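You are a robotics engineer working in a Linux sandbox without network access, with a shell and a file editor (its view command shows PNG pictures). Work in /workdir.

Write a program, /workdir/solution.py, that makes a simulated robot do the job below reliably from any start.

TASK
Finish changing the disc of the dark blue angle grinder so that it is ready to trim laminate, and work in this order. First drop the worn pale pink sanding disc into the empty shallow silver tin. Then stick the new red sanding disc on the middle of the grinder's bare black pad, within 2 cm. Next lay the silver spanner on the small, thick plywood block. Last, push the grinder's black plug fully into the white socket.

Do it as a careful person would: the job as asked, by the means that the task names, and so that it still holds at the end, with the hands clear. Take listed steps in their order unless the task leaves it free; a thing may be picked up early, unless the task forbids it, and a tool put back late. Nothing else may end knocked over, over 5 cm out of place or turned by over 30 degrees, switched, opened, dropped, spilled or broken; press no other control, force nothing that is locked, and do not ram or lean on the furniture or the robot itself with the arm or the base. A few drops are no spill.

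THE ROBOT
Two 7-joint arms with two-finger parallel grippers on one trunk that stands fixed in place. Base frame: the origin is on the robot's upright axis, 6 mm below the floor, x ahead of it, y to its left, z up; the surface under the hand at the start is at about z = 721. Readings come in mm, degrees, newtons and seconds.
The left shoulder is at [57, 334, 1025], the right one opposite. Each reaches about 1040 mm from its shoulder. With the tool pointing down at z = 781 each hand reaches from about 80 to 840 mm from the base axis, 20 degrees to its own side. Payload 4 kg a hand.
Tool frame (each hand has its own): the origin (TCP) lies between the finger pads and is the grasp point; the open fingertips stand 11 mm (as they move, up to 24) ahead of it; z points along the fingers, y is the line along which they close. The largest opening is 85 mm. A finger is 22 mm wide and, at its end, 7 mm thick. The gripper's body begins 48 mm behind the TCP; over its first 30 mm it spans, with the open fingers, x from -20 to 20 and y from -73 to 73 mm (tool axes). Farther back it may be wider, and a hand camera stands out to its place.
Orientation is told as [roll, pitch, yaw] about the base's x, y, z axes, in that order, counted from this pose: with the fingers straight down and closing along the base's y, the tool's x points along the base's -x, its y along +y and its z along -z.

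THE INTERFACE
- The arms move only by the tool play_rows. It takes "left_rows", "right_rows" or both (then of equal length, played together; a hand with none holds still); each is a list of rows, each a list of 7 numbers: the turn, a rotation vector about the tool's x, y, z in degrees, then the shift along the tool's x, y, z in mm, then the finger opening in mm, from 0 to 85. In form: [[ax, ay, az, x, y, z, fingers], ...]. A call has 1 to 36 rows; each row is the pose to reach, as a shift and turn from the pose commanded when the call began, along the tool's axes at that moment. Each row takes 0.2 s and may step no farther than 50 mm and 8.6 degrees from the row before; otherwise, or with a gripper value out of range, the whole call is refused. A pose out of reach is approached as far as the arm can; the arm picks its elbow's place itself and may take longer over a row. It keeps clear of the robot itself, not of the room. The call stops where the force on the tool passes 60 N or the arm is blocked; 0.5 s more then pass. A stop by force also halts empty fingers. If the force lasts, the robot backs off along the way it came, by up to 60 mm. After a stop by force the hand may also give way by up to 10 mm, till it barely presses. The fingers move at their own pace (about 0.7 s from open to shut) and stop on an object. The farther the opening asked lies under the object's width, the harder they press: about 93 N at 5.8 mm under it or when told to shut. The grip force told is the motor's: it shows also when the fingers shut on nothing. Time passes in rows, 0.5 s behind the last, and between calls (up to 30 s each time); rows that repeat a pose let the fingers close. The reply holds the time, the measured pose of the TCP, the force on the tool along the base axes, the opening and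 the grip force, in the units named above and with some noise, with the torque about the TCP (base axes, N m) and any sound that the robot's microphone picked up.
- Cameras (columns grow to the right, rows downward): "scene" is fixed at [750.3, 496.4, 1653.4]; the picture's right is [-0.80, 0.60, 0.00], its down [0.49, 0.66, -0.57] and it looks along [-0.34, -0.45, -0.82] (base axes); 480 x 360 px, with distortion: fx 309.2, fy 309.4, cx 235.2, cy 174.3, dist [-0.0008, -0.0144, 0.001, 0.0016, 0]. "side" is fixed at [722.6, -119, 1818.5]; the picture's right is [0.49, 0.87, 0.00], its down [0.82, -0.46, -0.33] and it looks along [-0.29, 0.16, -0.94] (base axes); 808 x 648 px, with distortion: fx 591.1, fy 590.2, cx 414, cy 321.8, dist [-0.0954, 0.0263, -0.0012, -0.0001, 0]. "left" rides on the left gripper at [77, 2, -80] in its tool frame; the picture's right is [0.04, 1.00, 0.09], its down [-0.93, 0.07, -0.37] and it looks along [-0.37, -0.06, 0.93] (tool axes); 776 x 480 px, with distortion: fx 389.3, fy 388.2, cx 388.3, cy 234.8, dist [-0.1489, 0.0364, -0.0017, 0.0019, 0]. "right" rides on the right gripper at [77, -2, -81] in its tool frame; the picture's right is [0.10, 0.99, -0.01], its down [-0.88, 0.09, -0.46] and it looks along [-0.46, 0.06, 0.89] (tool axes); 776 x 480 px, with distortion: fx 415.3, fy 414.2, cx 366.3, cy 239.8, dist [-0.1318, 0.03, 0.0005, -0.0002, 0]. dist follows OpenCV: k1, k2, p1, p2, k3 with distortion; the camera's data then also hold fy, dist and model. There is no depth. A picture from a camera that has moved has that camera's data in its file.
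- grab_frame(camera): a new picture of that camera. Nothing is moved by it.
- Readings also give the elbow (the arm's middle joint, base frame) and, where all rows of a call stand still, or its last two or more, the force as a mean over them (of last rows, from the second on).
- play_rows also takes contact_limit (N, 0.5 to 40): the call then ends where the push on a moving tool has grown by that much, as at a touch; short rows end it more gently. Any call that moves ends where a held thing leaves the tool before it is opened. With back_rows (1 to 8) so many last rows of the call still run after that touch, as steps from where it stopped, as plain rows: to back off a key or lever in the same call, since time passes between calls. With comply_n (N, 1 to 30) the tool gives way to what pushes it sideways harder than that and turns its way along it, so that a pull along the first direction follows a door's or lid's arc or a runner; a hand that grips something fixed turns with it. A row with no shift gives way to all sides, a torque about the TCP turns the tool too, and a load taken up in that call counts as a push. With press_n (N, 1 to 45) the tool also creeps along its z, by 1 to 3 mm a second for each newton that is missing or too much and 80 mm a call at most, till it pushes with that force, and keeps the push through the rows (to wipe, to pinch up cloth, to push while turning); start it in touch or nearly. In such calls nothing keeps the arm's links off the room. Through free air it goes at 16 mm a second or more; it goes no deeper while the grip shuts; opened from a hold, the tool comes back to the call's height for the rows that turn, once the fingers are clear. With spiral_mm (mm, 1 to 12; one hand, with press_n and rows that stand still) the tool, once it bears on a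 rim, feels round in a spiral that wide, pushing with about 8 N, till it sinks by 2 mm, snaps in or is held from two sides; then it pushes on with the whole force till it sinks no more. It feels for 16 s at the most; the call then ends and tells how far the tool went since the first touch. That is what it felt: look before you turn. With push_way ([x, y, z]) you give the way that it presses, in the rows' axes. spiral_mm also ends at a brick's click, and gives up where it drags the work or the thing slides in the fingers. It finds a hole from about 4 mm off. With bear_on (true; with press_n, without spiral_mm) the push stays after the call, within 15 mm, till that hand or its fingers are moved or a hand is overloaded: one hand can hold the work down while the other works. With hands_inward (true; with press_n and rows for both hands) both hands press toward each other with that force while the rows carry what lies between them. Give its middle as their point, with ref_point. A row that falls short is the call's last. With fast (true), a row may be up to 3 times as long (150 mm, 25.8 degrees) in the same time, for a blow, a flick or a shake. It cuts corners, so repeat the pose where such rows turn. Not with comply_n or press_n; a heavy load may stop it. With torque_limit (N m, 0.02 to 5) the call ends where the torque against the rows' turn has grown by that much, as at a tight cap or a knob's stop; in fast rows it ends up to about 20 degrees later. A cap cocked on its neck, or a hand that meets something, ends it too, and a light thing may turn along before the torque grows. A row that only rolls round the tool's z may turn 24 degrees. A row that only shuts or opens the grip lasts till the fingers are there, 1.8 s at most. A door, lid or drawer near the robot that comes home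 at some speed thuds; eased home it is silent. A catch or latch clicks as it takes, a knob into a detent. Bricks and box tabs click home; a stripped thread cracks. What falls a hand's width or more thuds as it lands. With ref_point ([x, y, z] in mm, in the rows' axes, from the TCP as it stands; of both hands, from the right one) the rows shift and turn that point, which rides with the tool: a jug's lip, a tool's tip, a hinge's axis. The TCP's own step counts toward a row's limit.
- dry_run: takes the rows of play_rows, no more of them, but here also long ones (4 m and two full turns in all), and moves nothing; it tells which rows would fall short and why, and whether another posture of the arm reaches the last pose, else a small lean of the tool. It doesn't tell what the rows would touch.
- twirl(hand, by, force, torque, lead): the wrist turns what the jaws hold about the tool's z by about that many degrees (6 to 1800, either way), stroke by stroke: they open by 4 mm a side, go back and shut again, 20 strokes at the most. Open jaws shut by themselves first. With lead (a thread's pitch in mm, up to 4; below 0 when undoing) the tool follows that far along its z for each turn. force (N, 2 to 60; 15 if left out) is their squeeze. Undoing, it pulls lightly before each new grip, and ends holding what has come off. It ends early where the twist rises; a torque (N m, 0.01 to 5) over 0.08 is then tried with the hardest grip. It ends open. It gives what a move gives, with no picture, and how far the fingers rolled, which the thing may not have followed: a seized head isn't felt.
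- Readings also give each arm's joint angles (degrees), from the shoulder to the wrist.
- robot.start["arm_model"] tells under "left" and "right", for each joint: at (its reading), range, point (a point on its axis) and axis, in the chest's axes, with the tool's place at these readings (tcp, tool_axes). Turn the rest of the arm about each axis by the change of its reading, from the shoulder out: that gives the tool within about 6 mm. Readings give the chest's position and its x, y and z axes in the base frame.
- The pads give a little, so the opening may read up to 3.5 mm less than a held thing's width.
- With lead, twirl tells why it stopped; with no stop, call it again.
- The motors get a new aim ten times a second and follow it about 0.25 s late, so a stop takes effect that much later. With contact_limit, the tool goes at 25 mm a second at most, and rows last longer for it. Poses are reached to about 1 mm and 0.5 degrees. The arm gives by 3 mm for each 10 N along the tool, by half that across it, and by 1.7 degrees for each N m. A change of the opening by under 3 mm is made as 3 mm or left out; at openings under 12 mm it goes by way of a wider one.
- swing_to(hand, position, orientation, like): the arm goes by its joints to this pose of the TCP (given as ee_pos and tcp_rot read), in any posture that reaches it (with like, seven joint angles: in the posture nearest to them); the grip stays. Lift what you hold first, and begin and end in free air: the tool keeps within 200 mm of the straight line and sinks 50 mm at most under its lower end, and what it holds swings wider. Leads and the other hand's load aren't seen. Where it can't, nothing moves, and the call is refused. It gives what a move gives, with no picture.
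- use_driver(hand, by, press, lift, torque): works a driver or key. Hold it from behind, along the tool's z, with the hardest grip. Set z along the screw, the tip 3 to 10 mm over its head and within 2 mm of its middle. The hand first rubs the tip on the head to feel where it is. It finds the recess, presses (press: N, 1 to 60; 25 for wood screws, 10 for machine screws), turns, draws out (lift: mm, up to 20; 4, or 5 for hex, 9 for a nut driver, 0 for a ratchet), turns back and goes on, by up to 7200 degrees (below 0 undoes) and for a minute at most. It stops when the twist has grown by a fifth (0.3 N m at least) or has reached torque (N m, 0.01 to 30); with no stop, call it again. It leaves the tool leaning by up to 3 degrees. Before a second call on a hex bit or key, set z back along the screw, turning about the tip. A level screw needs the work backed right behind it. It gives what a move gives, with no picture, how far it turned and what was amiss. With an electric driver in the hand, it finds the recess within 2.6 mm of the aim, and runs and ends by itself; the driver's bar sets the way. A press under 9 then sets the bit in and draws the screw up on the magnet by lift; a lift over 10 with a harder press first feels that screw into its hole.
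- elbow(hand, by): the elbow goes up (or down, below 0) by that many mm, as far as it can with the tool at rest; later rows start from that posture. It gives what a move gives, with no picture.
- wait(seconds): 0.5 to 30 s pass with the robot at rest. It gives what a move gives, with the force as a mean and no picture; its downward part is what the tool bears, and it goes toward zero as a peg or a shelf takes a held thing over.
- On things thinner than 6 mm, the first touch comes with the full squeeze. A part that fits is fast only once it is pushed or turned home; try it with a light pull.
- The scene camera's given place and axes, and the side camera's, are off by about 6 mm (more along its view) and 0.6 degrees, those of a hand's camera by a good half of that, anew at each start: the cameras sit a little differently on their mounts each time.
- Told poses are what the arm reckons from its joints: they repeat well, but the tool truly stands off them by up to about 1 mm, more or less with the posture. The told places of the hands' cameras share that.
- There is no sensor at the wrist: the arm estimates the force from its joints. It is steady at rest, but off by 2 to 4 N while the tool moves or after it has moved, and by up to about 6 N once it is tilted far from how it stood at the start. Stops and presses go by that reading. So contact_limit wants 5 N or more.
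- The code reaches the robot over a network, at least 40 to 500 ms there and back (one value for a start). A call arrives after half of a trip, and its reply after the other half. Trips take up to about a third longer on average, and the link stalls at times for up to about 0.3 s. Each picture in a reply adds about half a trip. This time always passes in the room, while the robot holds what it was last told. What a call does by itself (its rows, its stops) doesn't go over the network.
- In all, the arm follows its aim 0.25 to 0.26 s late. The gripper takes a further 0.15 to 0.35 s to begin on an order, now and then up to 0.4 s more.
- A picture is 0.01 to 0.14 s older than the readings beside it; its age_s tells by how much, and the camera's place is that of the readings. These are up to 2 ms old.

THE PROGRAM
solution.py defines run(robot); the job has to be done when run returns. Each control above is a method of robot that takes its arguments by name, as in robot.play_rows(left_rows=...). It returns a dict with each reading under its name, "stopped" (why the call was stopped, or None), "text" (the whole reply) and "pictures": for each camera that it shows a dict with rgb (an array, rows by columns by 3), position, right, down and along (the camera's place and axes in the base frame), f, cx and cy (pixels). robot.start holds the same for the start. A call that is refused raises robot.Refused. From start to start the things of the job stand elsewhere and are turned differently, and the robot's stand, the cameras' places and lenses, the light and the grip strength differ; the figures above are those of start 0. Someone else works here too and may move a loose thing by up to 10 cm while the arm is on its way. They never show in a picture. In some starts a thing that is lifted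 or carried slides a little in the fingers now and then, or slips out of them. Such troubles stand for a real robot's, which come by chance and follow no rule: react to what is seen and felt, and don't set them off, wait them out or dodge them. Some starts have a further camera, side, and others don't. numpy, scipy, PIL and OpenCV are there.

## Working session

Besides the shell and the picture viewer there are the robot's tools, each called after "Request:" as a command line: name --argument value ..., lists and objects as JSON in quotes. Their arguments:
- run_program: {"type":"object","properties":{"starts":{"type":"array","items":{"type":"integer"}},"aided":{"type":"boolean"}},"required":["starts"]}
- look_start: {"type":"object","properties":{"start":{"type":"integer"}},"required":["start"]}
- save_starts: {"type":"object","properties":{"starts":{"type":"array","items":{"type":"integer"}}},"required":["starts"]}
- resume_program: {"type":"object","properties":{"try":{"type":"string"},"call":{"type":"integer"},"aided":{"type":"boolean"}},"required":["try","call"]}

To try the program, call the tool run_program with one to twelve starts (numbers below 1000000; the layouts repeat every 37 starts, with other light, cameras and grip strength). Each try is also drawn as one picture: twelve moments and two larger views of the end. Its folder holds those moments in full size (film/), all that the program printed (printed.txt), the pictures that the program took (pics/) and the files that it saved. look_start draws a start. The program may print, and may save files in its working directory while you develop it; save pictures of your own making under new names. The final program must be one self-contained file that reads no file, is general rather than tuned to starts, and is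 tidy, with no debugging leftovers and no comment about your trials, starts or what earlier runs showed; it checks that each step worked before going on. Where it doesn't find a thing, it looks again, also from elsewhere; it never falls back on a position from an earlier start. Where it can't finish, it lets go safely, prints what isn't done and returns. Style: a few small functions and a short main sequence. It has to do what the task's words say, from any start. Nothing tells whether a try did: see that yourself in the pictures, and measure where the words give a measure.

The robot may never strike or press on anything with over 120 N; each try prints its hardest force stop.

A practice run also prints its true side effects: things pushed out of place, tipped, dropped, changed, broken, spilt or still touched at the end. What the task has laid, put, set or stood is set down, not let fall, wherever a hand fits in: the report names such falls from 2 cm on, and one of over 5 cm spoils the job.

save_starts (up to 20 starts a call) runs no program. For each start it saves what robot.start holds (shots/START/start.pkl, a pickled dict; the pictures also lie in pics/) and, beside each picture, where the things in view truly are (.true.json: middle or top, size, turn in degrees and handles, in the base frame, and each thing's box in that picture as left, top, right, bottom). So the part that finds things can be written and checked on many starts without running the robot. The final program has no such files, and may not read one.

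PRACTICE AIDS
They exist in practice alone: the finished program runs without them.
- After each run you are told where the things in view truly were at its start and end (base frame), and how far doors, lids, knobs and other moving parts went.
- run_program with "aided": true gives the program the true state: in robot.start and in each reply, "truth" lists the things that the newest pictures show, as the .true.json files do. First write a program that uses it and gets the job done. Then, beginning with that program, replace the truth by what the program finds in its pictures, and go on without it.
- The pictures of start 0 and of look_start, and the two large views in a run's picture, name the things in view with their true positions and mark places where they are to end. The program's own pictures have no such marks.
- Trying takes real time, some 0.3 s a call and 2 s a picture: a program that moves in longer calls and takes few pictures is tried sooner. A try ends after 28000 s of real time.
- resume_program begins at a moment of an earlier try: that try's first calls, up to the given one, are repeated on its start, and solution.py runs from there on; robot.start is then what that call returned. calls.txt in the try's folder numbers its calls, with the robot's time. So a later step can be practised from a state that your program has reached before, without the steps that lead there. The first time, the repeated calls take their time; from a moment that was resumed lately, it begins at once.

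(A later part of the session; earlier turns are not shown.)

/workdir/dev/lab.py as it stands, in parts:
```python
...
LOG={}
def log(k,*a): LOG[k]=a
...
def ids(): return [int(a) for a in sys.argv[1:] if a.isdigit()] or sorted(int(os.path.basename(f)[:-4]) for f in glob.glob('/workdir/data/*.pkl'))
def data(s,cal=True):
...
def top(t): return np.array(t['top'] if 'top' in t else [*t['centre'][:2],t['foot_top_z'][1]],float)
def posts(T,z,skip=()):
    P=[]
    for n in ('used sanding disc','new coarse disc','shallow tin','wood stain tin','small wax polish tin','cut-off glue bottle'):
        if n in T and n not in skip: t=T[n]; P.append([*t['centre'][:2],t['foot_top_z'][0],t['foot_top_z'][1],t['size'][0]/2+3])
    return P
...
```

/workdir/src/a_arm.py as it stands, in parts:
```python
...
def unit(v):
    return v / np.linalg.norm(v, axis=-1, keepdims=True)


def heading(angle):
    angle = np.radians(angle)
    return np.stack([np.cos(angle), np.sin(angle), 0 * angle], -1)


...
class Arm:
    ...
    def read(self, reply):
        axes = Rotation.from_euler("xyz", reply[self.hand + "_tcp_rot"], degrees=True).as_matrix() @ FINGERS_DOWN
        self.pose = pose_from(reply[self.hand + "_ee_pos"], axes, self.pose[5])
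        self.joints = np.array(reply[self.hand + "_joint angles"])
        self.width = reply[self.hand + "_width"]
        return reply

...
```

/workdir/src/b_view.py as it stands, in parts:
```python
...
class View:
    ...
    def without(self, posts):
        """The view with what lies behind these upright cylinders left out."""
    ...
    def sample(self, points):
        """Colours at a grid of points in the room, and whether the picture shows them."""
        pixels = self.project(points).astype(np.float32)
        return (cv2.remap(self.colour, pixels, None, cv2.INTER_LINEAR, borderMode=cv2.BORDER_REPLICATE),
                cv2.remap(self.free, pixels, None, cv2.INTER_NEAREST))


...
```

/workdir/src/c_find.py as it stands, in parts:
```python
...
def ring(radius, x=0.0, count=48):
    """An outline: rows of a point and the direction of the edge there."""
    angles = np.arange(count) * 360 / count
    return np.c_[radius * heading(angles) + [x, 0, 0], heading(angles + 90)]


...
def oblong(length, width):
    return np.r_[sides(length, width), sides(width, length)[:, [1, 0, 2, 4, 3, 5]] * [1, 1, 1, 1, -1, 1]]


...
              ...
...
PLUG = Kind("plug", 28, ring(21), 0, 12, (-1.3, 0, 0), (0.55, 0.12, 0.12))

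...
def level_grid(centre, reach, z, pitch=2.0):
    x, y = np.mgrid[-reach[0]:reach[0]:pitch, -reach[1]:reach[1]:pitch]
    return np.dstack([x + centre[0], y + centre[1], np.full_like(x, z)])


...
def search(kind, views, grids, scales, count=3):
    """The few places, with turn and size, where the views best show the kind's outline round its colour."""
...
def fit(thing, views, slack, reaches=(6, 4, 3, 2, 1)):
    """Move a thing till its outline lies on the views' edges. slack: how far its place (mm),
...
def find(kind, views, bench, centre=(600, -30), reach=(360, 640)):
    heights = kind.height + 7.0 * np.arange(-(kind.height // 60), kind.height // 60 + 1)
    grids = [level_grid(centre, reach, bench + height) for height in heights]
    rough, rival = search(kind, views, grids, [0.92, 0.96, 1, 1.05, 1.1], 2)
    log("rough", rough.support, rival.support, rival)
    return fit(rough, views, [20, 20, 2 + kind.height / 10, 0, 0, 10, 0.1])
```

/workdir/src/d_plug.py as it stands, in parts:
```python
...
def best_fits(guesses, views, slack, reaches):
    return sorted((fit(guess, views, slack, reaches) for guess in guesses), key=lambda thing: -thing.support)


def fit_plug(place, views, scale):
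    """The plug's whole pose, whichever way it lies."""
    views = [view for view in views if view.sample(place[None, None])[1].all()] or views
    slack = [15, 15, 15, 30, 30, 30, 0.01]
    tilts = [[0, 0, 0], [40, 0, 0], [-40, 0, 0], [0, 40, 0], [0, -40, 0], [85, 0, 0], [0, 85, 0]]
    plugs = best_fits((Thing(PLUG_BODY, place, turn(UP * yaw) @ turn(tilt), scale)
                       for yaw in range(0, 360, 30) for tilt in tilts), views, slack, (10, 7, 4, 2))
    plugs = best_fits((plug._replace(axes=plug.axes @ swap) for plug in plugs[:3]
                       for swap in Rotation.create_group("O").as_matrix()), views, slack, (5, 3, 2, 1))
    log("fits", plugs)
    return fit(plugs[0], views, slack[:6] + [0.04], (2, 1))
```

```bash
cd /workdir/src; python3 - <<'E'
s=open('d_plug.py').read()
s=s.replace('''def fit_plug(''','''def pins_seen(plug, views):
    """How clearly the views show two thin rods where the plug would have its pins."""
    pins = plug.place + plug.scale * np.array([[x, 0, -z] for x in (-9.4, 9.4) for z in range(16, 28, 2)]) @ plug.axes.T
    contrasts = []
    for view in views:
        across = unit(np.cross(plug.axes[:, 2], view.place - plug.place))
        colours, free = view.sample(pins[:, None] + np.linspace(-4, 4, 9)[:, None] * across)
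        light = colours[..., 0]
        rod = np.maximum(light.max(1) - light[:, [0, -1]].max(1), light[:, [0, -1]].min(1) - light.min(1))
        contrasts.append(np.median(rod * free.min(1)))
    return np.mean(contrasts)


def fit_plug(''')
s=s.replace('''    log("fits", plugs)
    return fit(plugs[0], views, slack[:6] + [0.04], (2, 1))
''','''    plugs = best_fits((plugs[0]._replace(axes=plugs[0].axes * [flip, 1, flip]) for flip in (1, -1)),
                      views, slack[:6] + [0.04], (3, 2, 1))
    log("flips", [(round(p.axes[2, 2], 2), round(p.support, 2), round(pins_seen(p, views), 3)) for p in plugs])
    return max(plugs, key=lambda plug: plug.support + 3 * pins_seen(plug, views) + 0.1 * plug.axes[2, 2])
''')
open('d_plug.py','w').write(s)
s=open('c_find.py').read()
s=s.replace('''PLUG = Kind(''','''BOTTLE = Kind("glue bottle", 8, ring(38), 0, 22, (-0.6, 0.42, 0.12), (0.5, 0.25, 0.2))
GRINDER = Kind("grinder", 40, oblong(170, 58), 180, 22, (-1, -0.07, -0.1), (0.6, 0.12, 0.12))
PLUG = Kind(''')
open('c_find.py','w').write(s)
E
cd ../dev; cat > p12.py <<'E'
exec(open('lab.py').read())
for s in ids():
    sv,V,T,z=data(s); W=[v.without(posts(T,z)) for v in V if v.tag=='grinder plug']; t=W[-1].truth['grinder plug']
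    f=fit_plug(np.array([*t['centre'][:2],z+28]),W,t['size'][1]/38); fl=np.array(LOG['flips'][0]).ravel()
    m=[v.without(posts(T,z,['cut-off glue bottle'])) for v in sv]
    b=list(search(BOTTLE,m,[level_grid((600,0),(330,600),z+8)],[.9,1,1.1],2))
    g=list(search(GRINDER,m,[level_grid(top(T['grinder pad face']),(220,220),z+40)],[1],2))
    d=find(WORN,sv,z,T['used sanding disc']['centre'],(80,80)); m=[v.without([[*d.place,d.place[2],49*d.scale+1]]) for v in sv]
    st=best_fits((d._replace(place=d.place+20*heading(a),scale=d.scale*1.09) for a in range(0,360,20)),m,[20,20,1,0,0,0,.01],(5,3,2,1))
    print(s,fl,'| bottle',(b[0].place-T['cut-off glue bottle']['centre'])[:2],'%.2f %.2f'%(b[0].support,b[1].support),'| grinder',(g[0].place-top(T['grinder pad face']))[:2],'%.2f'%g[0].support,'| stand',(st[0].place-T['wood stain tin']['centre'])[:2].round(),'%.2f'%st[0].support)
E
python3 p12.py
```

```text
0 [ 0.97  0.85  0.01 -0.94  0.74  0.  ] | bottle [1. 1.] 0.39 0.16 | grinder [-156.  -14.] 0.17 | stand [-2. -0.] 0.49
2 [ 1.    0.86  0.02 -1.    0.82  0.01] | bottle [-4.  0.] 0.39 0.04 | grinder [-122.  -10.] 0.29 | stand [-2. -1.] 0.49
3 [ 1.    0.86  0.04 -1.    0.76  0.01] | bottle [ 1. -1.] 0.29 0.07 | grinder [-108.   -6.] 0.19 | stand [-6. -1.] 0.24
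5 [ 0.96  0.74  0.08 -0.97  0.65  0.  ] | bottle [2. 0.] 0.34 0.15 | grinder [-120.  -10.] 0.17 | stand [-5. -2.] 0.36
9 [ 1.    0.86  0.03 -1.    0.83  0.01] | bottle [-2. -1.] 0.35 0.15 | grinder [-120.   -8.] 0.21 | stand [-2.  0.] 0.51
11 [ 0.71  0.89  0.13 -0.71  0.82  0.01] | bottle [2. 2.] 0.39 0.10 | grinder [-156.    6.] 0.18 | stand [-2. -1.] 0.50
14 [ 1.    0.84  0.03 -1.    0.78  0.01] | bottle [1. 1.] 0.35 0.03 | grinder [-122.   -6.] 0.19 | stand [-2. -1.] 0.48
16 [ 0.83  0.84  0.13 -0.86  0.71  0.  ] | bottle [-2. -3.] 0.48 0.04 | grinder [-122.  -10.] 0.25 | stand [-3. -2.] 0.47
22 [ 1.    0.82  0.03 -0.99  0.78  0.01] | bottle [ 1. -3.] 0.42 0.18 | grinder [-116.  -14.] 0.16 | stand [-4. -3.] 0.40
23 [ 0.65  0.87  0.07 -0.65  0.77  0.01] | bottle [0. 0.] 0.37 0.15 | grinder [-124.  -12.] 0.28 | stand [-3. -0.] 0.48
25 [ 1.    0.88  0.06 -0.98  0.81  0.  ] | bottle [-3. -1.] 0.29 0.05 | grinder [-150.   16.] 0.21 | stand [-4. -1.] 0.36
30 [ 0.71  0.9   0.05 -0.7   0.79  0.01] | bottle [-3.  4.] 0.38 0.06 | grinder [-156.   20.] 0.22 | stand [-2. -0.] 0.48
33 [-0.15  0.76  0.02  0.14  0.72  0.42] | bottle [-1.  0.] 0.42 0.08 | grinder [-156.   14.] 0.27 | stand [-2. -1.] 0.48
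34 [ 0.75  0.92  0.16 -0.75  0.86  0.01] | bottle [-4.  0.] 0.36 0.04 | grinder [-156.   14.] 0.25 | stand [-2.  0.] 0.52
36 [ 0.99  0.9   0.02 -1.    0.89  0.01] | bottle [-4. -3.] 0.37 0.09 | grinder [-156.    6.] 0.23 | stand [-3. -0.] 0.49
```

```bash
cd /workdir && ls -la . src dev data && cat src/a_arm.py
```

```text
.:
total 48
drwxr-xr-x  9 agent agent  4096 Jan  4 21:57 .
drwxr-xr-x 22 root  root   4096 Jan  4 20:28 ..
drwxr-xr-x  2 agent agent  4096 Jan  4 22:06 data
drwxr-xr-x  2 agent agent  4096 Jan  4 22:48 dev
drwxr-xr-x  2 agent agent  4096 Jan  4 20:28 pics
drwxr-xr-x 31 agent agent  4096 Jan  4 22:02 runs
drwxr-xr-x 42 agent agent  4096 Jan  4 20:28 shots
-rw-r--r--  1 agent agent 10009 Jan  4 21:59 solution.py
drwxr-xr-x  2 agent agent  4096 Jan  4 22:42 src
drwxr-xr-x  3 agent agent  4096 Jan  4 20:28 start0

data:
total 146780
drwxr-xr-x 2 agent agent     4096 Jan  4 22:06 .
drwxr-xr-x 9 agent agent     4096 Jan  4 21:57 ..
-rw-r--r-- 1 agent agent      327 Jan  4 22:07 0.cal
-rw-r--r-- 1 agent agent  9469168 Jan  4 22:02 0.pkl
-rw-r--r-- 1 agent agent      327 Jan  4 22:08 11.cal
-rw-r--r-- 1 agent agent 10911605 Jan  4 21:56 11.pkl
-rw-r--r-- 1 agent agent      327 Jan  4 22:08 14.cal
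-rw-r--r-- 1 agent agent  9427655 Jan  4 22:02 14.pkl
-rw-r--r-- 1 agent agent      327 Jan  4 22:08 16.cal
-rw-r--r-- 1 agent agent  9743052 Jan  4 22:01 16.pkl
-rw-r--r-- 1 agent agent      327 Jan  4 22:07 2.cal
-rw-r--r-- 1 agent agent 10186781 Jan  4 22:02 2.pkl
-rw-r--r-- 1 agent agent      327 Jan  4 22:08 22.cal
-rw-r--r-- 1 agent agent  9719113 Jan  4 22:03 22.pkl
-rw-r--r-- 1 agent agent      327 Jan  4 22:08 23.cal
-rw-r--r-- 1 agent agent  8933333 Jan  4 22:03 23.pkl
-rw-r--r-- 1 agent agent      327 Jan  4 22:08 25.cal
-rw-r--r-- 1 agent agent  9976542 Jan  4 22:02 25.pkl
-rw-r--r-- 1 agent agent      327 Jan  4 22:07 3.cal
-rw-r--r-- 1 agent agent 10353783 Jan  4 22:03 3.pkl
-rw-r--r-- 1 agent agent      327 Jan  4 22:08 30.cal
-rw-r--r-- 1 agent agent 10390932 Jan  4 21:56 30.pkl
-rw-r--r-- 1 agent agent      327 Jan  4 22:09 33.cal
-rw-r--r-- 1 agent agent  9697161 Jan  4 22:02 33.pkl
-rw-r--r-- 1 agent agent      327 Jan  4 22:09 34.cal
-rw-r--r-- 1 agent agent 10064259 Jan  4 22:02 34.pkl
-rw-r--r-- 1 agent agent      327 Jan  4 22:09 36.cal
-rw-r--r-- 1 agent agent  9115338 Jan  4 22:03 36.pkl
-rw-r--r-- 1 agent agent      327 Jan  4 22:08 5.cal
-rw-r--r-- 1 agent agent 12100725 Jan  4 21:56 5.pkl
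-rw-r--r-- 1 agent agent      327 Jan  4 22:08 9.cal
-rw-r--r-- 1 agent agent 10118952 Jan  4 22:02 9.pkl

dev:
total 140
drwxr-xr-x 2 agent agent 4096 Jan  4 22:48 .
drwxr-xr-x 9 agent agent 4096 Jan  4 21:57 ..
-rw-r--r-- 1 agent agent 1935 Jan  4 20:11 aux0.py
-rw-r--r-- 1 agent agent 2206 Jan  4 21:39 base0.py
-rw-r--r-- 1 agent agent 1702 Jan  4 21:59 c1.py
-rw-r--r-- 1 agent agent 2129 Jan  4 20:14 common.py
-rw-r--r-- 1 agent agent  812 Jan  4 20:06 e1.py
-rw-r--r-- 1 agent agent 1566 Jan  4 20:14 e2.py
-rw-r--r-- 1 agent agent 1597 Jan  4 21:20 e3.py
-rw-r--r-- 1 agent agent 1525 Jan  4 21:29 e4.py
-rw-r--r-- 1 agent agent  647 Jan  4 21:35 e5.py
-rw-r--r-- 1 agent agent  973 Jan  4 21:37 e6.py
-rw-r--r-- 1 agent agent 1513 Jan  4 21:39 e7.py
-rw-r--r-- 1 agent agent  140 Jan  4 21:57 keep.sh
-rw-r--r-- 1 agent agent 1339 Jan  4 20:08 kin0.py
-rw-r--r-- 1 agent agent 2052 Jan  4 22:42 lab.py
-rw-r--r-- 1 agent agent  128 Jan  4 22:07 p1.py
-rw-r--r-- 1 agent agent  986 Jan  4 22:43 p10.py
-rw-r--r-- 1 agent agent  495 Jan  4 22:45 p11.py
-rw-r--r-- 1 agent agent 1047 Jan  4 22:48 p12.py
-rw-r--r-- 1 agent agent 1038 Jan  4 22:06 p2.py
-rw-r--r-- 1 agent agent  943 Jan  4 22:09 p3.py
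-rw-r--r-- 1 agent agent  883 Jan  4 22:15 p4.py
-rw-r--r-- 1 agent agent  731 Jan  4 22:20 p5.py
-rw-r--r-- 1 agent agent  333 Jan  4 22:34 p6.py
-rw-r--r-- 1 agent agent  690 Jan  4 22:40 p7.py
-rw-r--r-- 1 agent agent  682 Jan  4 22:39 p8.py
-rw-r--r-- 1 agent agent  810 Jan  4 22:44 p9.py
-rw-r--r-- 1 agent agent  544 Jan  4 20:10 pics.py
-rw-r--r-- 1 agent agent 1523 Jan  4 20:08 t1.py
-rw-r--r-- 1 agent agent  976 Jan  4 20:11 t2.py
-rw-r--r-- 1 agent agent 1666 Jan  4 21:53 t3.py
-rw-r--r-- 1 agent agent  964 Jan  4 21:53 t4.py
-rw-r--r-- 1 agent agent  612 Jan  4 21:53 t5.py
-rw-r--r-- 1 agent agent  390 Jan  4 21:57 v1.py

src:
total 40
drwxr-xr-x 2 agent agent 4096 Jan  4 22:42 .
drwxr-xr-x 9 agent agent 4096 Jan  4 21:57 ..
-rw-r--r-- 1 agent agent 8374 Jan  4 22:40 a_arm.py
-rw-r--r-- 1 agent agent 5509 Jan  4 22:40 b_view.py
-rw-r--r-- 1 agent agent 8056 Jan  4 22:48 c_find.py
-rw-r--r-- 1 agent agent 2917 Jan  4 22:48 d_plug.py
import copy
import functools
import itertools
from collections import namedtuple

import cv2
import numpy as np
from scipy import ndimage, optimize, signal
from scipy.spatial.transform import Rotation

UP = np.array([0.0, 0.0, 1.0])
FINGERS_DOWN = np.diag([-1.0, 1.0, -1.0])
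WIDE = 85.0     # largest opening of the fingers, mm
TIP = 24.0      # nearly shut fingertips stand this far ahead of the TCP


class Trouble(Exception):
    """A step did not work."""


# ---------------------------------------------------------------- geometry
# A pose is [x, y, z, lean_x, lean_y, yaw]: the tool points down, is turned by
# yaw about the vertical and then leaned by a level rotation vector (degrees).

def unit(v):
    return v / np.linalg.norm(v, axis=-1, keepdims=True)


def heading(angle):
    angle = np.radians(angle)
    return np.stack([np.cos(angle), np.sin(angle), 0 * angle], -1)


def bearing(v):
    return np.degrees(np.arctan2(v[1], v[0]))


def wrap(angle, period=360):
    return (angle + period / 2) % period - period / 2


def turn(vector):
    return Rotation.from_rotvec(vector, degrees=True).as_matrix()


def turn_of(matrix):
    return Rotation.from_matrix(matrix).as_rotvec(degrees=True)


def axes_of(pose):
    return turn(pose[..., 3:] * [1, 1, 0]) @ turn(pose[..., 3:] * UP) @ FINGERS_DOWN


def pose_at(place, yaw=0.0, lean=0.0, toward=0.0):
    """The pose whose fingers lean out of the vertical toward a bearing."""
    return np.r_[place, lean * heading(toward - 90)[:2], yaw]


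def pose_from(place, axes, near_yaw):
    pose = pose_at(place, 0, np.degrees(np.arccos(np.clip(-axes[2, 2], -1, 1))), bearing(axes[:, 2]))
    yaw = bearing(turn(pose[3:]).T @ axes[:, 1]) - 90
    return np.r_[pose[:5], near_yaw + wrap(yaw - near_yaw)]


def shifted(pose, by):
    return np.r_[pose[:3] + by, pose[3:]]


def at_height(pose, z):
    return np.r_[pose[:2], z, pose[3:]]


# -------------------------------------------------------------------- arms

class Arm:
    """One arm: its readings, its moves and a model that foresees them."""

    def __init__(self, robot, hand):
        self.robot, self.hand = robot, hand
        self.side = 1 if hand == "left" else -1
        model = robot.start["arm_model"][hand]
        chest, origin = np.array(robot.start["chest axes"]), np.array(robot.start["chest position"])
        self.zero, self.limits = np.array(model["at"]), np.array(model["range"]).T
        self.pivots, self.hinges = model["point"] @ chest + origin, unit(model["axis"] @ chest)
        self.zero_tcp, self.zero_axes = model["tcp"] @ chest + origin, turn(turn_of((model["tool_axes"] @ chest).T))
        self.pose, self.opening = np.zeros(6), WIDE
        self.camera_error = np.zeros(6)
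        self.read(robot.start)

    def read(self, reply):
        axes = Rotation.from_euler("xyz", reply[self.hand + "_tcp_rot"], degrees=True).as_matrix() @ FINGERS_DOWN
        self.pose = pose_from(reply[self.hand + "_ee_pos"], axes, self.pose[5])
        self.joints = np.array(reply[self.hand + "_joint angles"])
        self.width = reply[self.hand + "_width"]
        return reply

    def play(self, poses, **options):
        poses, axes = np.array(poses), axes_of(self.pose)
        rows = np.c_[turn_of(axes.T @ axes_of(poses)), (poses[:, :3] - self.pose[:3]) @ axes,
                     np.full(len(poses), self.opening)]
        reply = self.robot.play_rows(**{self.hand + "_rows": rows.tolist()}, **options)
        self.pose = (self.pose + poses[-1]) / 2
        return self.read(reply)

    def steps(self, poses, step):
        rows = [self.pose]
        for pose in poses:
            way = pose - rows[-1]
            count = max(np.linalg.norm(way[:3]) / step, (np.linalg.norm(way[3:5]) + abs(way[5])) / 8)
            rows += list(np.linspace(rows[-1], pose, int(count) + 2)[1:])
        return rows[1:]

    def go(self, *poses, step=35):
        """Move through the poses in free air."""
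        rows = self.steps(poses, step)
        for first in range(0, len(rows), 36):
            stop = self.play(rows[first:first + 36])["stopped"]
            if stop:
                raise Trouble(stop)

    def forward(self, joints):
        """Tool places and axes, and the joints' points and axes, for rows of joint angles."""
        axes, shift, points, hinges = np.tile(np.eye(3), (len(joints), 1, 1)), 0, [], []
        for angle, pivot, hinge in zip((joints - self.zero).T, self.pivots, self.hinges):
            points.append(axes @ pivot + shift)
            hinges.append(axes @ hinge)
            axes = axes @ turn(angle[:, None] * hinge)
            shift = points[-1] - axes @ pivot
        return axes @ self.zero_tcp + shift, axes @ self.zero_axes, np.stack(points, 1), np.stack(hinges, 1)

    def follow(self, joints, poses):
        """The least change of the joints that reaches the nearby poses, and what is left over."""
        goal = axes_of(poses)
        for _ in range(3):
            place, axes, points, hinges = self.forward(joints)
            miss = np.c_[(poses[:, :3] - place) / 300, np.radians(turn_of(goal @ axes.mT))]
            rates = np.concatenate([np.cross(hinges, place[:, None] - points) / 300, hinges], 2)
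            change = rates @ np.linalg.solve(rates.mT @ rates + 1e-3 * np.eye(6), miss[..., None])
            joints = np.clip(joints + np.degrees(change[..., 0]).clip(-20, 20), *self.limits)
        return joints, points, 300 * np.linalg.norm(miss, axis=1)

    def clearance(self, poses, points, obstacles):
        """Least gap between the arm, taken as balls, and upright cylinders [x, y, top, radius]."""
        jaw = self.opening / 2
        half = np.array([[6, jaw + 3, 18, 6], [-6, jaw + 3, 18, 6], [0, jaw + 6, -5, 12], [0, jaw + 16, -30, 16],
                         [0, 45 + jaw / 4, -62, 20], [0, 8, -95, 40], [0, 0, -145, 46], [0, 0, -200, 48],
                         [0, 0, -255, 48], [77, 0, -90, 28], [55, 25, -150, 30]])
        balls = np.r_[half, half * [1, -1, 1, 1]]
        forearm = np.linspace(points[:, 5], points[:, 3], 4, axis=1)
        centres = np.concatenate([poses[:, None, :3] + balls[:, :3] @ axes_of(poses).mT, forearm], 1)
        away = centres[:, :, None] - obstacles[:, :3]
        aside, above = np.linalg.norm(away[..., :2], axis=-1) - obstacles[:, 3], away[..., 2]
        gap = np.hypot(aside.clip(0), above.clip(0)) + np.maximum(aside, above).clip(None, 0)
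        return (gap.min(2) - np.r_[balls[:, 3], [55] * 4]).min(1)

    def rate(self, routes, obstacles):
        """For each route: the least gap to obstacles (mm) and the least play in the joints (degrees)."""
        joints, last = np.tile(self.joints, (len(routes), 1)), self.pose
        gap = play = np.full(len(routes), np.inf)
        for goal in routes.swapaxes(0, 1):
            count = int(np.abs((goal - last) / [35, 35, 35, 10, 10, 15]).max()) + 2
            for poses in np.linspace(last, goal, count)[1:]:
                joints, points, miss = self.follow(joints, poses)
                gap = np.minimum(gap, self.clearance(poses, points, obstacles))
                room = np.c_[joints - self.limits[0], self.limits[1] - joints, joints[:, 1], joints[:, 3] - 15]
                play = np.minimum(play, room.min(1) - miss)
            last = goal
        return gap, play

    def choose(self, options, obstacles):
        """Of options (cost, route) the cheapest route that can be reached and keeps clear."""
        costs, routes = map(np.array, zip(*options))
        gap, play = self.rate(routes, np.array(obstacles))
        costs = costs + 3 * (20 - gap).clip(0) + 3 * (12 - play).clip(0) + 1000 * ((gap < -3) | (play < 1))
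        best = costs.argmin()
        log("choose", self.hand, routes[best, -1].round(), "gap %.0f play %.0f cost %.0f" % (gap[best], play[best], costs[best]))
        if costs[best] >= 1000:
            raise Trouble(f"the {self.hand} arm has no free way there")
        return routes[best]

    def unwind(self, pose):
        """Swing to a pose in the posture with the elbow up and out."""
        angles = Rotation.from_matrix(axes_of(pose) @ FINGERS_DOWN).as_euler("xyz", degrees=True)
        reply = self.robot.swing_to(hand=self.hand, position=pose[:3].tolist(), orientation=angles.tolist(),
                                    like=[-30, 28, -75, 85, 28, 90, 135])
        self.pose = pose
        self.read(reply)
```

```bash
cd /workdir && cat src/b_view.py
```

```text
# ---------------------------------------------------------------- pictures

class View:
    """A picture from a hand's camera. Its colours are kept as logarithms
    against the white of the bench: lightness, redness and yellowness."""

    def __init__(self, arm, picture):
        self.arm = arm
        self.lens = np.array([[picture["f"], 0, picture["cx"]], [0, picture.get("fy", picture["f"]), picture["cy"]], UP])
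        self.distortion = np.array(picture.get("dist", np.zeros(5)), float)
        self.told = np.array(picture["position"]), np.c_[picture["right"], picture["down"], picture["along"]]
        self.correct(arm.camera_error)
        self.grey = cv2.cvtColor(picture["rgb"], cv2.COLOR_RGB2GRAY)
        self.free = np.pad(np.ones_like(self.grey, np.float32)[3:-3, 3:-3], 3)
        self.hide_gripper(arm)
        logs = np.log(cv2.GaussianBlur(picture["rgb"].astype(np.float32), (0, 0), 0.7) + 15)
        unclipped = (self.free > 0) & (picture["rgb"].max(2) < 250)
        white = np.median(logs[unclipped & (self.grey >= np.percentile(self.grey[unclipped], 75))], 0)
        logs = np.minimum(logs - white, np.log(np.float32(270)) - white.max())
        self.colour = logs @ np.float32([[1 / 3, 1, 0], [1 / 3, -1, 1], [1 / 3, 0, -1]])

    def correct(self, error):
        place, axes = self.told
        self.place, self.axes = place + axes @ error[:3], axes @ turn(error[3:])

    def hide_gripper(self, arm):
        jaw = arm.width / 2
        tip = np.interp(arm.width, [40, 65, WIDE], [TIP, 20, 11]) + 5
        for side in (1, -1):
            outline = [(jaw - 4, tip), (jaw + 14, tip), (78, -45), (78, -62), (0, -62), (jaw - 4, -30)]
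            corners = np.array([[x, side * y, z] for y, z in outline for x in (-17, 17)])
            self.hide(arm.pose[:3] + corners @ axes_of(arm.pose).T)

    def hide(self, corners):
        cv2.fillConvexPoly(self.free, cv2.convexHull(self.project(corners).astype(np.int32)), 0)

    def without(self, posts):
        """The view with what lies behind these upright cylinders left out."""
        view = copy.copy(self)
        view.free = self.free.copy()
        for x, y, foot, top, radius in posts:
            rim = radius * heading(np.arange(0, 360, 20)) + [x, y, 0]
            view.hide(np.r_[rim + foot * UP, rim + top * UP])
        return view

    def project(self, points):
        seen = (points - self.place) @ self.axes
        x, y = np.moveaxis(seen[..., :2] / seen[..., 2:].clip(1), -1, 0).clip(-3, 3)
        k1, k2, p1, p2, k3 = self.distortion
        r = x * x + y * y
        gain = 1 + r * (k1 + r * (k2 + r * k3)) + 2 * p1 * y + 2 * p2 * x
        return np.stack([x * gain + p2 * r, y * gain + p1 * r], -1) * self.lens.diagonal()[:2] + self.lens[:2, 2]

    def rays(self, pixels):
        flat = cv2.undistortPointsIter(np.reshape(pixels, (-1, 1, 2)).astype(float), self.lens, self.distortion,
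                                       None, None, (cv2.TERM_CRITERIA_COUNT, 20, 0))[:, 0]
        return unit(np.c_[flat, np.ones(len(flat))] @ self.axes.T)

    def sample(self, points):
        """Colours at a grid of points in the room, and whether the picture shows them."""
        pixels = self.project(points).astype(np.float32)
        return (cv2.remap(self.colour, pixels, None, cv2.INTER_LINEAR, borderMode=cv2.BORDER_REPLICATE),
                cv2.remap(self.free, pixels, None, cv2.INTER_NEAREST))


def crossing(view_a, pixels_a, view_b, pixels_b):
    """Where pairs of sight lines come nearest, and by how much they miss each other."""
    a, b, base = view_a.rays(pixels_a), view_b.rays(pixels_b), view_b.place - view_a.place
    normal = np.cross(a, b)
    depth = (np.cross(base, b) * normal).sum(1) / (normal * normal).sum(1)
    return view_a.place + a * depth[:, None], unit(normal) @ base


def calibrate(views, arms):
    """Correct the cameras' mounts by the marks that the views share; give the height of the bench."""
    sift, pairs = cv2.SIFT_create(1500, contrastThreshold=0.008), []
    marks = [(view, *sift.detectAndCompute(view.grey, view.free.astype(np.uint8))) for view in views]
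    for (a, keys_a, looks_a), (b, keys_b, looks_b) in itertools.combinations(marks, 2):
        pixels = np.array([(keys_a[m.queryIdx].pt, keys_b[m.trainIdx].pt)
                           for m, rival in cv2.BFMatcher().knnMatch(looks_a, looks_b, k=2)
                           if m.distance < 0.75 * rival.distance])
        if len(pixels):
            points, miss = crossing(a, pixels[:, 0], b, pixels[:, 1])
            sound = (np.abs(miss) < 15) & (np.abs(points - [600, 0, 800]) < [350, 700, 250]).all(1)
            if sound.sum() >= 10:
                pairs.append((a, pixels[sound, 0], b, pixels[sound, 1]))

    def misses(errors):
        for arm, error in zip(arms, errors.reshape(-1, 6)):
            arm.camera_error = error * [3, 3, 3, 0.3, 0.3, 0.3]
        for view in views:
            view.correct(view.arm.camera_error)
        return np.concatenate([crossing(*pair)[1] for pair in pairs] + [np.repeat(errors / 10, 100)])

    misses(optimize.least_squares(misses, np.zeros(6 * len(arms)), loss="cauchy", f_scale=0.7, max_nfev=25).x)
    points = np.concatenate([crossing(*pair)[0] for pair in pairs])
    _, cell, crowd = np.unique(points[:, :2] // 50, axis=0, return_inverse=True, return_counts=True)
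    area, levels = np.histogram(points[:, 2], np.arange(550, 1050, 0.5), weights=1 / (crowd[cell] + 3))
    return levels[ndimage.gaussian_filter1d(area, 3).argmax()]
```

```bash
cd /workdir && cat src/c_find.py src/d_plug.py
```

```text
# ---------------------------------------------------------- finding things

def ring(radius, x=0.0, count=48):
    """An outline: rows of a point and the direction of the edge there."""
    angles = np.arange(count) * 360 / count
    return np.c_[radius * heading(angles) + [x, 0, 0], heading(angles + 90)]


def sides(length, width, count=12):
    """The two long sides of an oblong."""
    return np.array([[x, side * width / 2, 0, -side, 0, 0]
                     for side in (1, -1) for x in np.linspace(-0.45, 0.45, count) * length])


def oblong(length, width):
    return np.r_[sides(length, width), sides(width, length)[:, [1, 0, 2, 4, 3, 5]] * [1, 1, 1, 1, -1, 1]]


def spokes(x, radius):
    """Edges that would run on from both ends of a long thing."""
    ways = heading(np.arange(-90, 91, 12))
    return np.r_[np.c_[radius * ways + [x, 0, 0], ways], np.c_[-radius * ways - [x, 0, 0], ways]]


# Usual height over the bench, outline and colour of a thing's top. The outline repeats after a turn
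# by period; the colour holds inset mm inside it, and spread how far it may differ.
Kind = namedtuple("Kind", "name height outline period inset colour spread beyond", defaults=[None])
WORN = Kind("worn disc", 118, ring(49), 0, 15, (-0.35, 0.22, 0.09), (0.5, 0.12, 0.12))
NEW = Kind("new disc", 72, ring(49), 0, 15, (-0.65, 0.55, 0.08), (0.5, 0.2, 0.2))
PAD = Kind("grinder pad", 100, ring(50), 0, 15, (-1.1, 0, 0.02), (0.55, 0.1, 0.1))
TIN = Kind("shallow tin", 51, ring(60), 0, 15, (-0.45, 0, 0.02), (0.5, 0.1, 0.1))
TUB = Kind("screw tub", 76, ring(35), 0, 10, (-0.9, 0.45, 0.62), (0.6, 0.25, 0.3))
BLOCK = Kind("plywood block", 18, oblong(136, 97), 180, 15, (-0.1, 0.11, 0.16), (0.45, 0.08, 0.09))
SPANNER = Kind("spanner", 4, np.r_[sides(120, 15, 14), ring(10.5, -73, 14)[2:-1], ring(14, 70, 16)[np.r_[-6:-1, 2:7]]],
               360, -5, (-0.15, 0, 0), (0.55, 0.1, 0.12), spokes(72, 34))
SOCKET = Kind("socket", 43, np.r_[oblong(83, 83), ring(2.9, -9.6, 12), ring(2.9, 9.6, 12)],
              180, 12, (0.05, 0, 0), (0.6, 0.12, 0.12))
BOTTLE = Kind("glue bottle", 8, ring(38), 0, 22, (-0.6, 0.42, 0.12), (0.5, 0.25, 0.2))
GRINDER = Kind("grinder", 40, oblong(170, 58), 180, 22, (-1, -0.07, -0.1), (0.6, 0.12, 0.12))
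PLUG = Kind("plug", 28, ring(21), 0, 12, (-1.3, 0, 0), (0.55, 0.12, 0.12))

# A thing as found; support is the share of its outline that the best views show.
Thing = namedtuple("Thing", "kind place axes scale support", defaults=[0])


def likeness(colours, kind):
    return np.exp(-0.5 * (((colours - np.float32(kind.colour)) / np.float32(kind.spread)) ** 2).sum(-1) ** 2)


def level_grid(centre, reach, z, pitch=2.0):
    x, y = np.mgrid[-reach[0]:reach[0]:pitch, -reach[1]:reach[1]:pitch]
    return np.dstack([x + centre[0], y + centre[1], np.full_like(x, z)])


def overlay(views, grid, kind):
    """Lay the views on a level grid: the edges that they agree on (as doubled angles), and the kind's colour."""
    edges, colour, seen = 0, 0, 0
    for view in views:
        colours, free = view.sample(grid)
        slope = cv2.Sobel(colours, -1, 0, 1) + 1j * cv2.Sobel(colours, -1, 1, 0)
        edge = slope ** 2 @ np.float32([1, 2, 2])
        edges += free * edge / (np.abs(edge) + 0.08)
        colour += free * likeness(colours, kind)
        seen += free
    return edges / (seen + 0.5), cv2.erode(colour / (seen + 0.1), np.ones((7, 7)))


def search(kind, views, grids, scales, count=3):
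    """The few places, with turn and size, where the views best show the kind's outline round its colour."""
    rows, columns = grids[0].shape[:2]
    best, guesses, which = np.zeros((rows, columns), np.float32), [], np.zeros((rows, columns), int)

    def under(padded, points):
        return (padded[i:i + rows, j:j + columns] for i, j, _ in np.rint(70 + points / 2).astype(int))

    def agreement(outline):
        ways = (outline[:, 3:] @ axes.T @ [1, -1j, 0]).tolist()
        return ((layer * -way ** 2).real for layer, way in zip(under(edges, scale * outline[:, :3] @ axes.T), ways))

    inside = kind.outline[::2, :3] + kind.inset * np.cross(UP, kind.outline[::2, 3:])
    for grid in grids:
        edges, colour = (np.pad(layer, 70) for layer in overlay(views, grid, kind))
        colour = np.log(colour + 0.03)
        for scale, yaw in itertools.product(scales, np.arange(0, kind.period or 1, 5)):
            axes = turn(UP * yaw)
            score = sum(agreement(kind.outline)) / len(kind.outline)
            score *= np.exp(sum(under(colour, scale * inside @ axes.T)) / len(inside))
            if kind.beyond is not None:
                score *= (1 - functools.reduce(np.maximum, agreement(kind.beyond), 0.2)) / 0.8
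            which[score > best], best = len(guesses), np.maximum(best, score)
            guesses.append((grid, axes, scale))
    for _ in range(count):
        i, j = np.unravel_index(best.argmax(), best.shape)
        grid, axes, scale = guesses[which[i, j]]
        yield Thing(kind, grid[i, j], axes, scale, best[i, j])
        best[max(i - 25, 0):i + 25, max(j - 25, 0):j + 25] = 0


def trace_edges(thing, view, reach):
    """Points of the thing's outline, their outward ways, how far along these an edge lies, and its strength."""
    outline = thing.kind.outline
    if callable(outline):
        outline = outline((view.place - thing.place) @ thing.axes / thing.scale)
    points = thing.place + thing.scale * outline[:, :3] @ thing.axes.T
    outward = unit(np.cross(outline[:, 3:] @ thing.axes.T, view.place - points))
    pixel = np.linalg.norm(view.place - thing.place) / view.lens[0, 0]
    reach = max(reach, 2 * pixel)
    offsets = np.arange(-int(4 * reach / pixel) - 4, int(4 * reach / pixel) + 5) * pixel / 4
    colours, free = view.sample(points[:, None] + outward[:, None] * offsets[:, None])
    rise, offsets = colours[:, 8:] - colours[:, :-8], offsets[4:-4]
    if callable(thing.kind.outline):
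        strength = rise[..., 0].clip(0) * (colours[:, :-8, 0] < -0.6)
    else:
        strength = np.sqrt(rise ** 2 @ [1, 2, 2])
    strength *= free.min(1, keepdims=True) * (strength == ndimage.maximum_filter1d(strength, 3, mode="constant", cval=9))
    peak = (strength * np.exp(-(offsets / reach) ** 2)).argmax(1)
    strength = strength[np.arange(len(peak)), peak] ** 2
    return points, outward / pixel, offsets[peak] / pixel, strength / (strength + 0.005)


def fit(thing, views, slack, reaches=(6, 4, 3, 2, 1)):
    """Move a thing till its outline lies on the views' edges. slack: how far its place (mm),
    its turn (degrees) and its scale may be off."""
    slack = np.r_[slack[:3], np.radians(slack[3:6]), slack[6]]
    moved = np.zeros(7)
    for reach in reaches:
        points, outward, offset, strength = map(np.array, zip(*[trace_edges(thing, view, reach) for view in views]))
        lever = points - thing.place
        rates = np.dstack([outward, np.cross(lever, outward), (lever * outward).sum(2)]) * slack
        step = np.zeros(7)
        for tolerance in (reach, reach / 2, 0.7):
            weight = strength / (1 + ((offset - rates @ step) / max(tolerance, 0.7)) ** 2)
            step = np.linalg.solve(np.einsum("vn,vni,vnj", weight, rates, rates) + 10 * np.eye(7),
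                                   np.einsum("vn,vni", weight * offset, rates) - 10 * moved)
        moved += step
        shares = np.sort((strength * (np.abs(offset - rates @ step) < 1.2)).mean(1))
        step = step * slack
        thing = Thing(thing.kind, thing.place + step[:3], turn(np.degrees(step[3:6])) @ thing.axes,
                      thing.scale * (1 + step[6]), shares[-3:].mean())
    return thing


def find(kind, views, bench, centre=(600, -30), reach=(360, 640)):
    heights = kind.height + 7.0 * np.arange(-(kind.height // 60), kind.height // 60 + 1)
    grids = [level_grid(centre, reach, bench + height) for height in heights]
    rough, rival = search(kind, views, grids, [0.92, 0.96, 1, 1.05, 1.1], 2)
    log("rough", rough.support, rival.support, rival)
    return fit(rough, views, [20, 20, 2 + kind.height / 10, 0, 0, 10, 0.1])


def plug_silhouette(eye):
    """The outline of the plug's rounded body and of its cord sleeve, seen from a point in its own
    axes: x along the row of pins, y away from the cord, z away from the pins."""
    core, rounding = np.array([11.7, 13.6, 5.8]), 4.9
    ways = np.r_[np.eye(3), -np.eye(3)]
    outward, across = unit(np.cross(ways, eye)), 1 - np.abs(ways)
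    rims = np.array(list(itertools.product((-1, 1), repeat=3)))[:, None] * core * across + rounding * outward
    spread = (rims * outward).sum(2) / ((eye - rims) * unit(eye * across)).sum(2).clip(1)
    rims = rims[spread.argmax(0), range(6)]
    edge = np.repeat(range(6), [7, 7, 4] * 2)
    along = np.concatenate([np.linspace(-1, 1, count) for count in [7, 7, 4] * 2])[:, None]
    side = np.repeat([1, 4], 5)
    sleeve = 4.8 * outward[side] + [[0, -y, 2] for y in (23, 25, 27, 29, 31) * 2]
    return np.c_[np.r_[rims[edge] + along * ways[edge] * core, sleeve], ways[np.r_[edge, side]]]


PLUG_BODY = PLUG._replace(outline=plug_silhouette)


def best_fits(guesses, views, slack, reaches):
    return sorted((fit(guess, views, slack, reaches) for guess in guesses), key=lambda thing: -thing.support)


def pins_seen(plug, views):
    """How clearly the views show two thin rods where the plug would have its pins."""
    pins = plug.place + plug.scale * np.array([[x, 0, -z] for x in (-9.4, 9.4) for z in range(16, 28, 2)]) @ plug.axes.T
    contrasts = []
    for view in views:
        across = unit(np.cross(plug.axes[:, 2], view.place - plug.place))
        colours, free = view.sample(pins[:, None] + np.linspace(-4, 4, 9)[:, None] * across)
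        light = colours[..., 0]
        rod = np.maximum(light.max(1) - light[:, [0, -1]].max(1), light[:, [0, -1]].min(1) - light.min(1))
        contrasts.append(np.median(rod * free.min(1)))
    return np.mean(contrasts)


def fit_plug(place, views, scale):
    """The plug's whole pose, whichever way it lies."""
    views = [view for view in views if view.sample(place[None, None])[1].all()] or views
    slack = [15, 15, 15, 30, 30, 30, 0.01]
    tilts = [[0, 0, 0], [40, 0, 0], [-40, 0, 0], [0, 40, 0], [0, -40, 0], [85, 0, 0], [0, 85, 0]]
    plugs = best_fits((Thing(PLUG_BODY, place, turn(UP * yaw) @ turn(tilt), scale)
                       for yaw in range(0, 360, 30) for tilt in tilts), views, slack, (10, 7, 4, 2))
    plugs = best_fits((plug._replace(axes=plug.axes @ swap) for plug in plugs[:3]
                       for swap in Rotation.create_group("O").as_matrix()), views, slack, (5, 3, 2, 1))
    plugs = best_fits((plugs[0]._replace(axes=plugs[0].axes * [flip, 1, flip]) for flip in (1, -1)),
                      views, slack[:6] + [0.04], (3, 2, 1))
    log("flips", [(round(p.axes[2, 2], 2), round(p.support, 2), round(pins_seen(p, views), 3)) for p in plugs])
    return max(plugs, key=lambda plug: plug.support + 3 * pins_seen(plug, views) + 0.1 * plug.axes[2, 2])
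```

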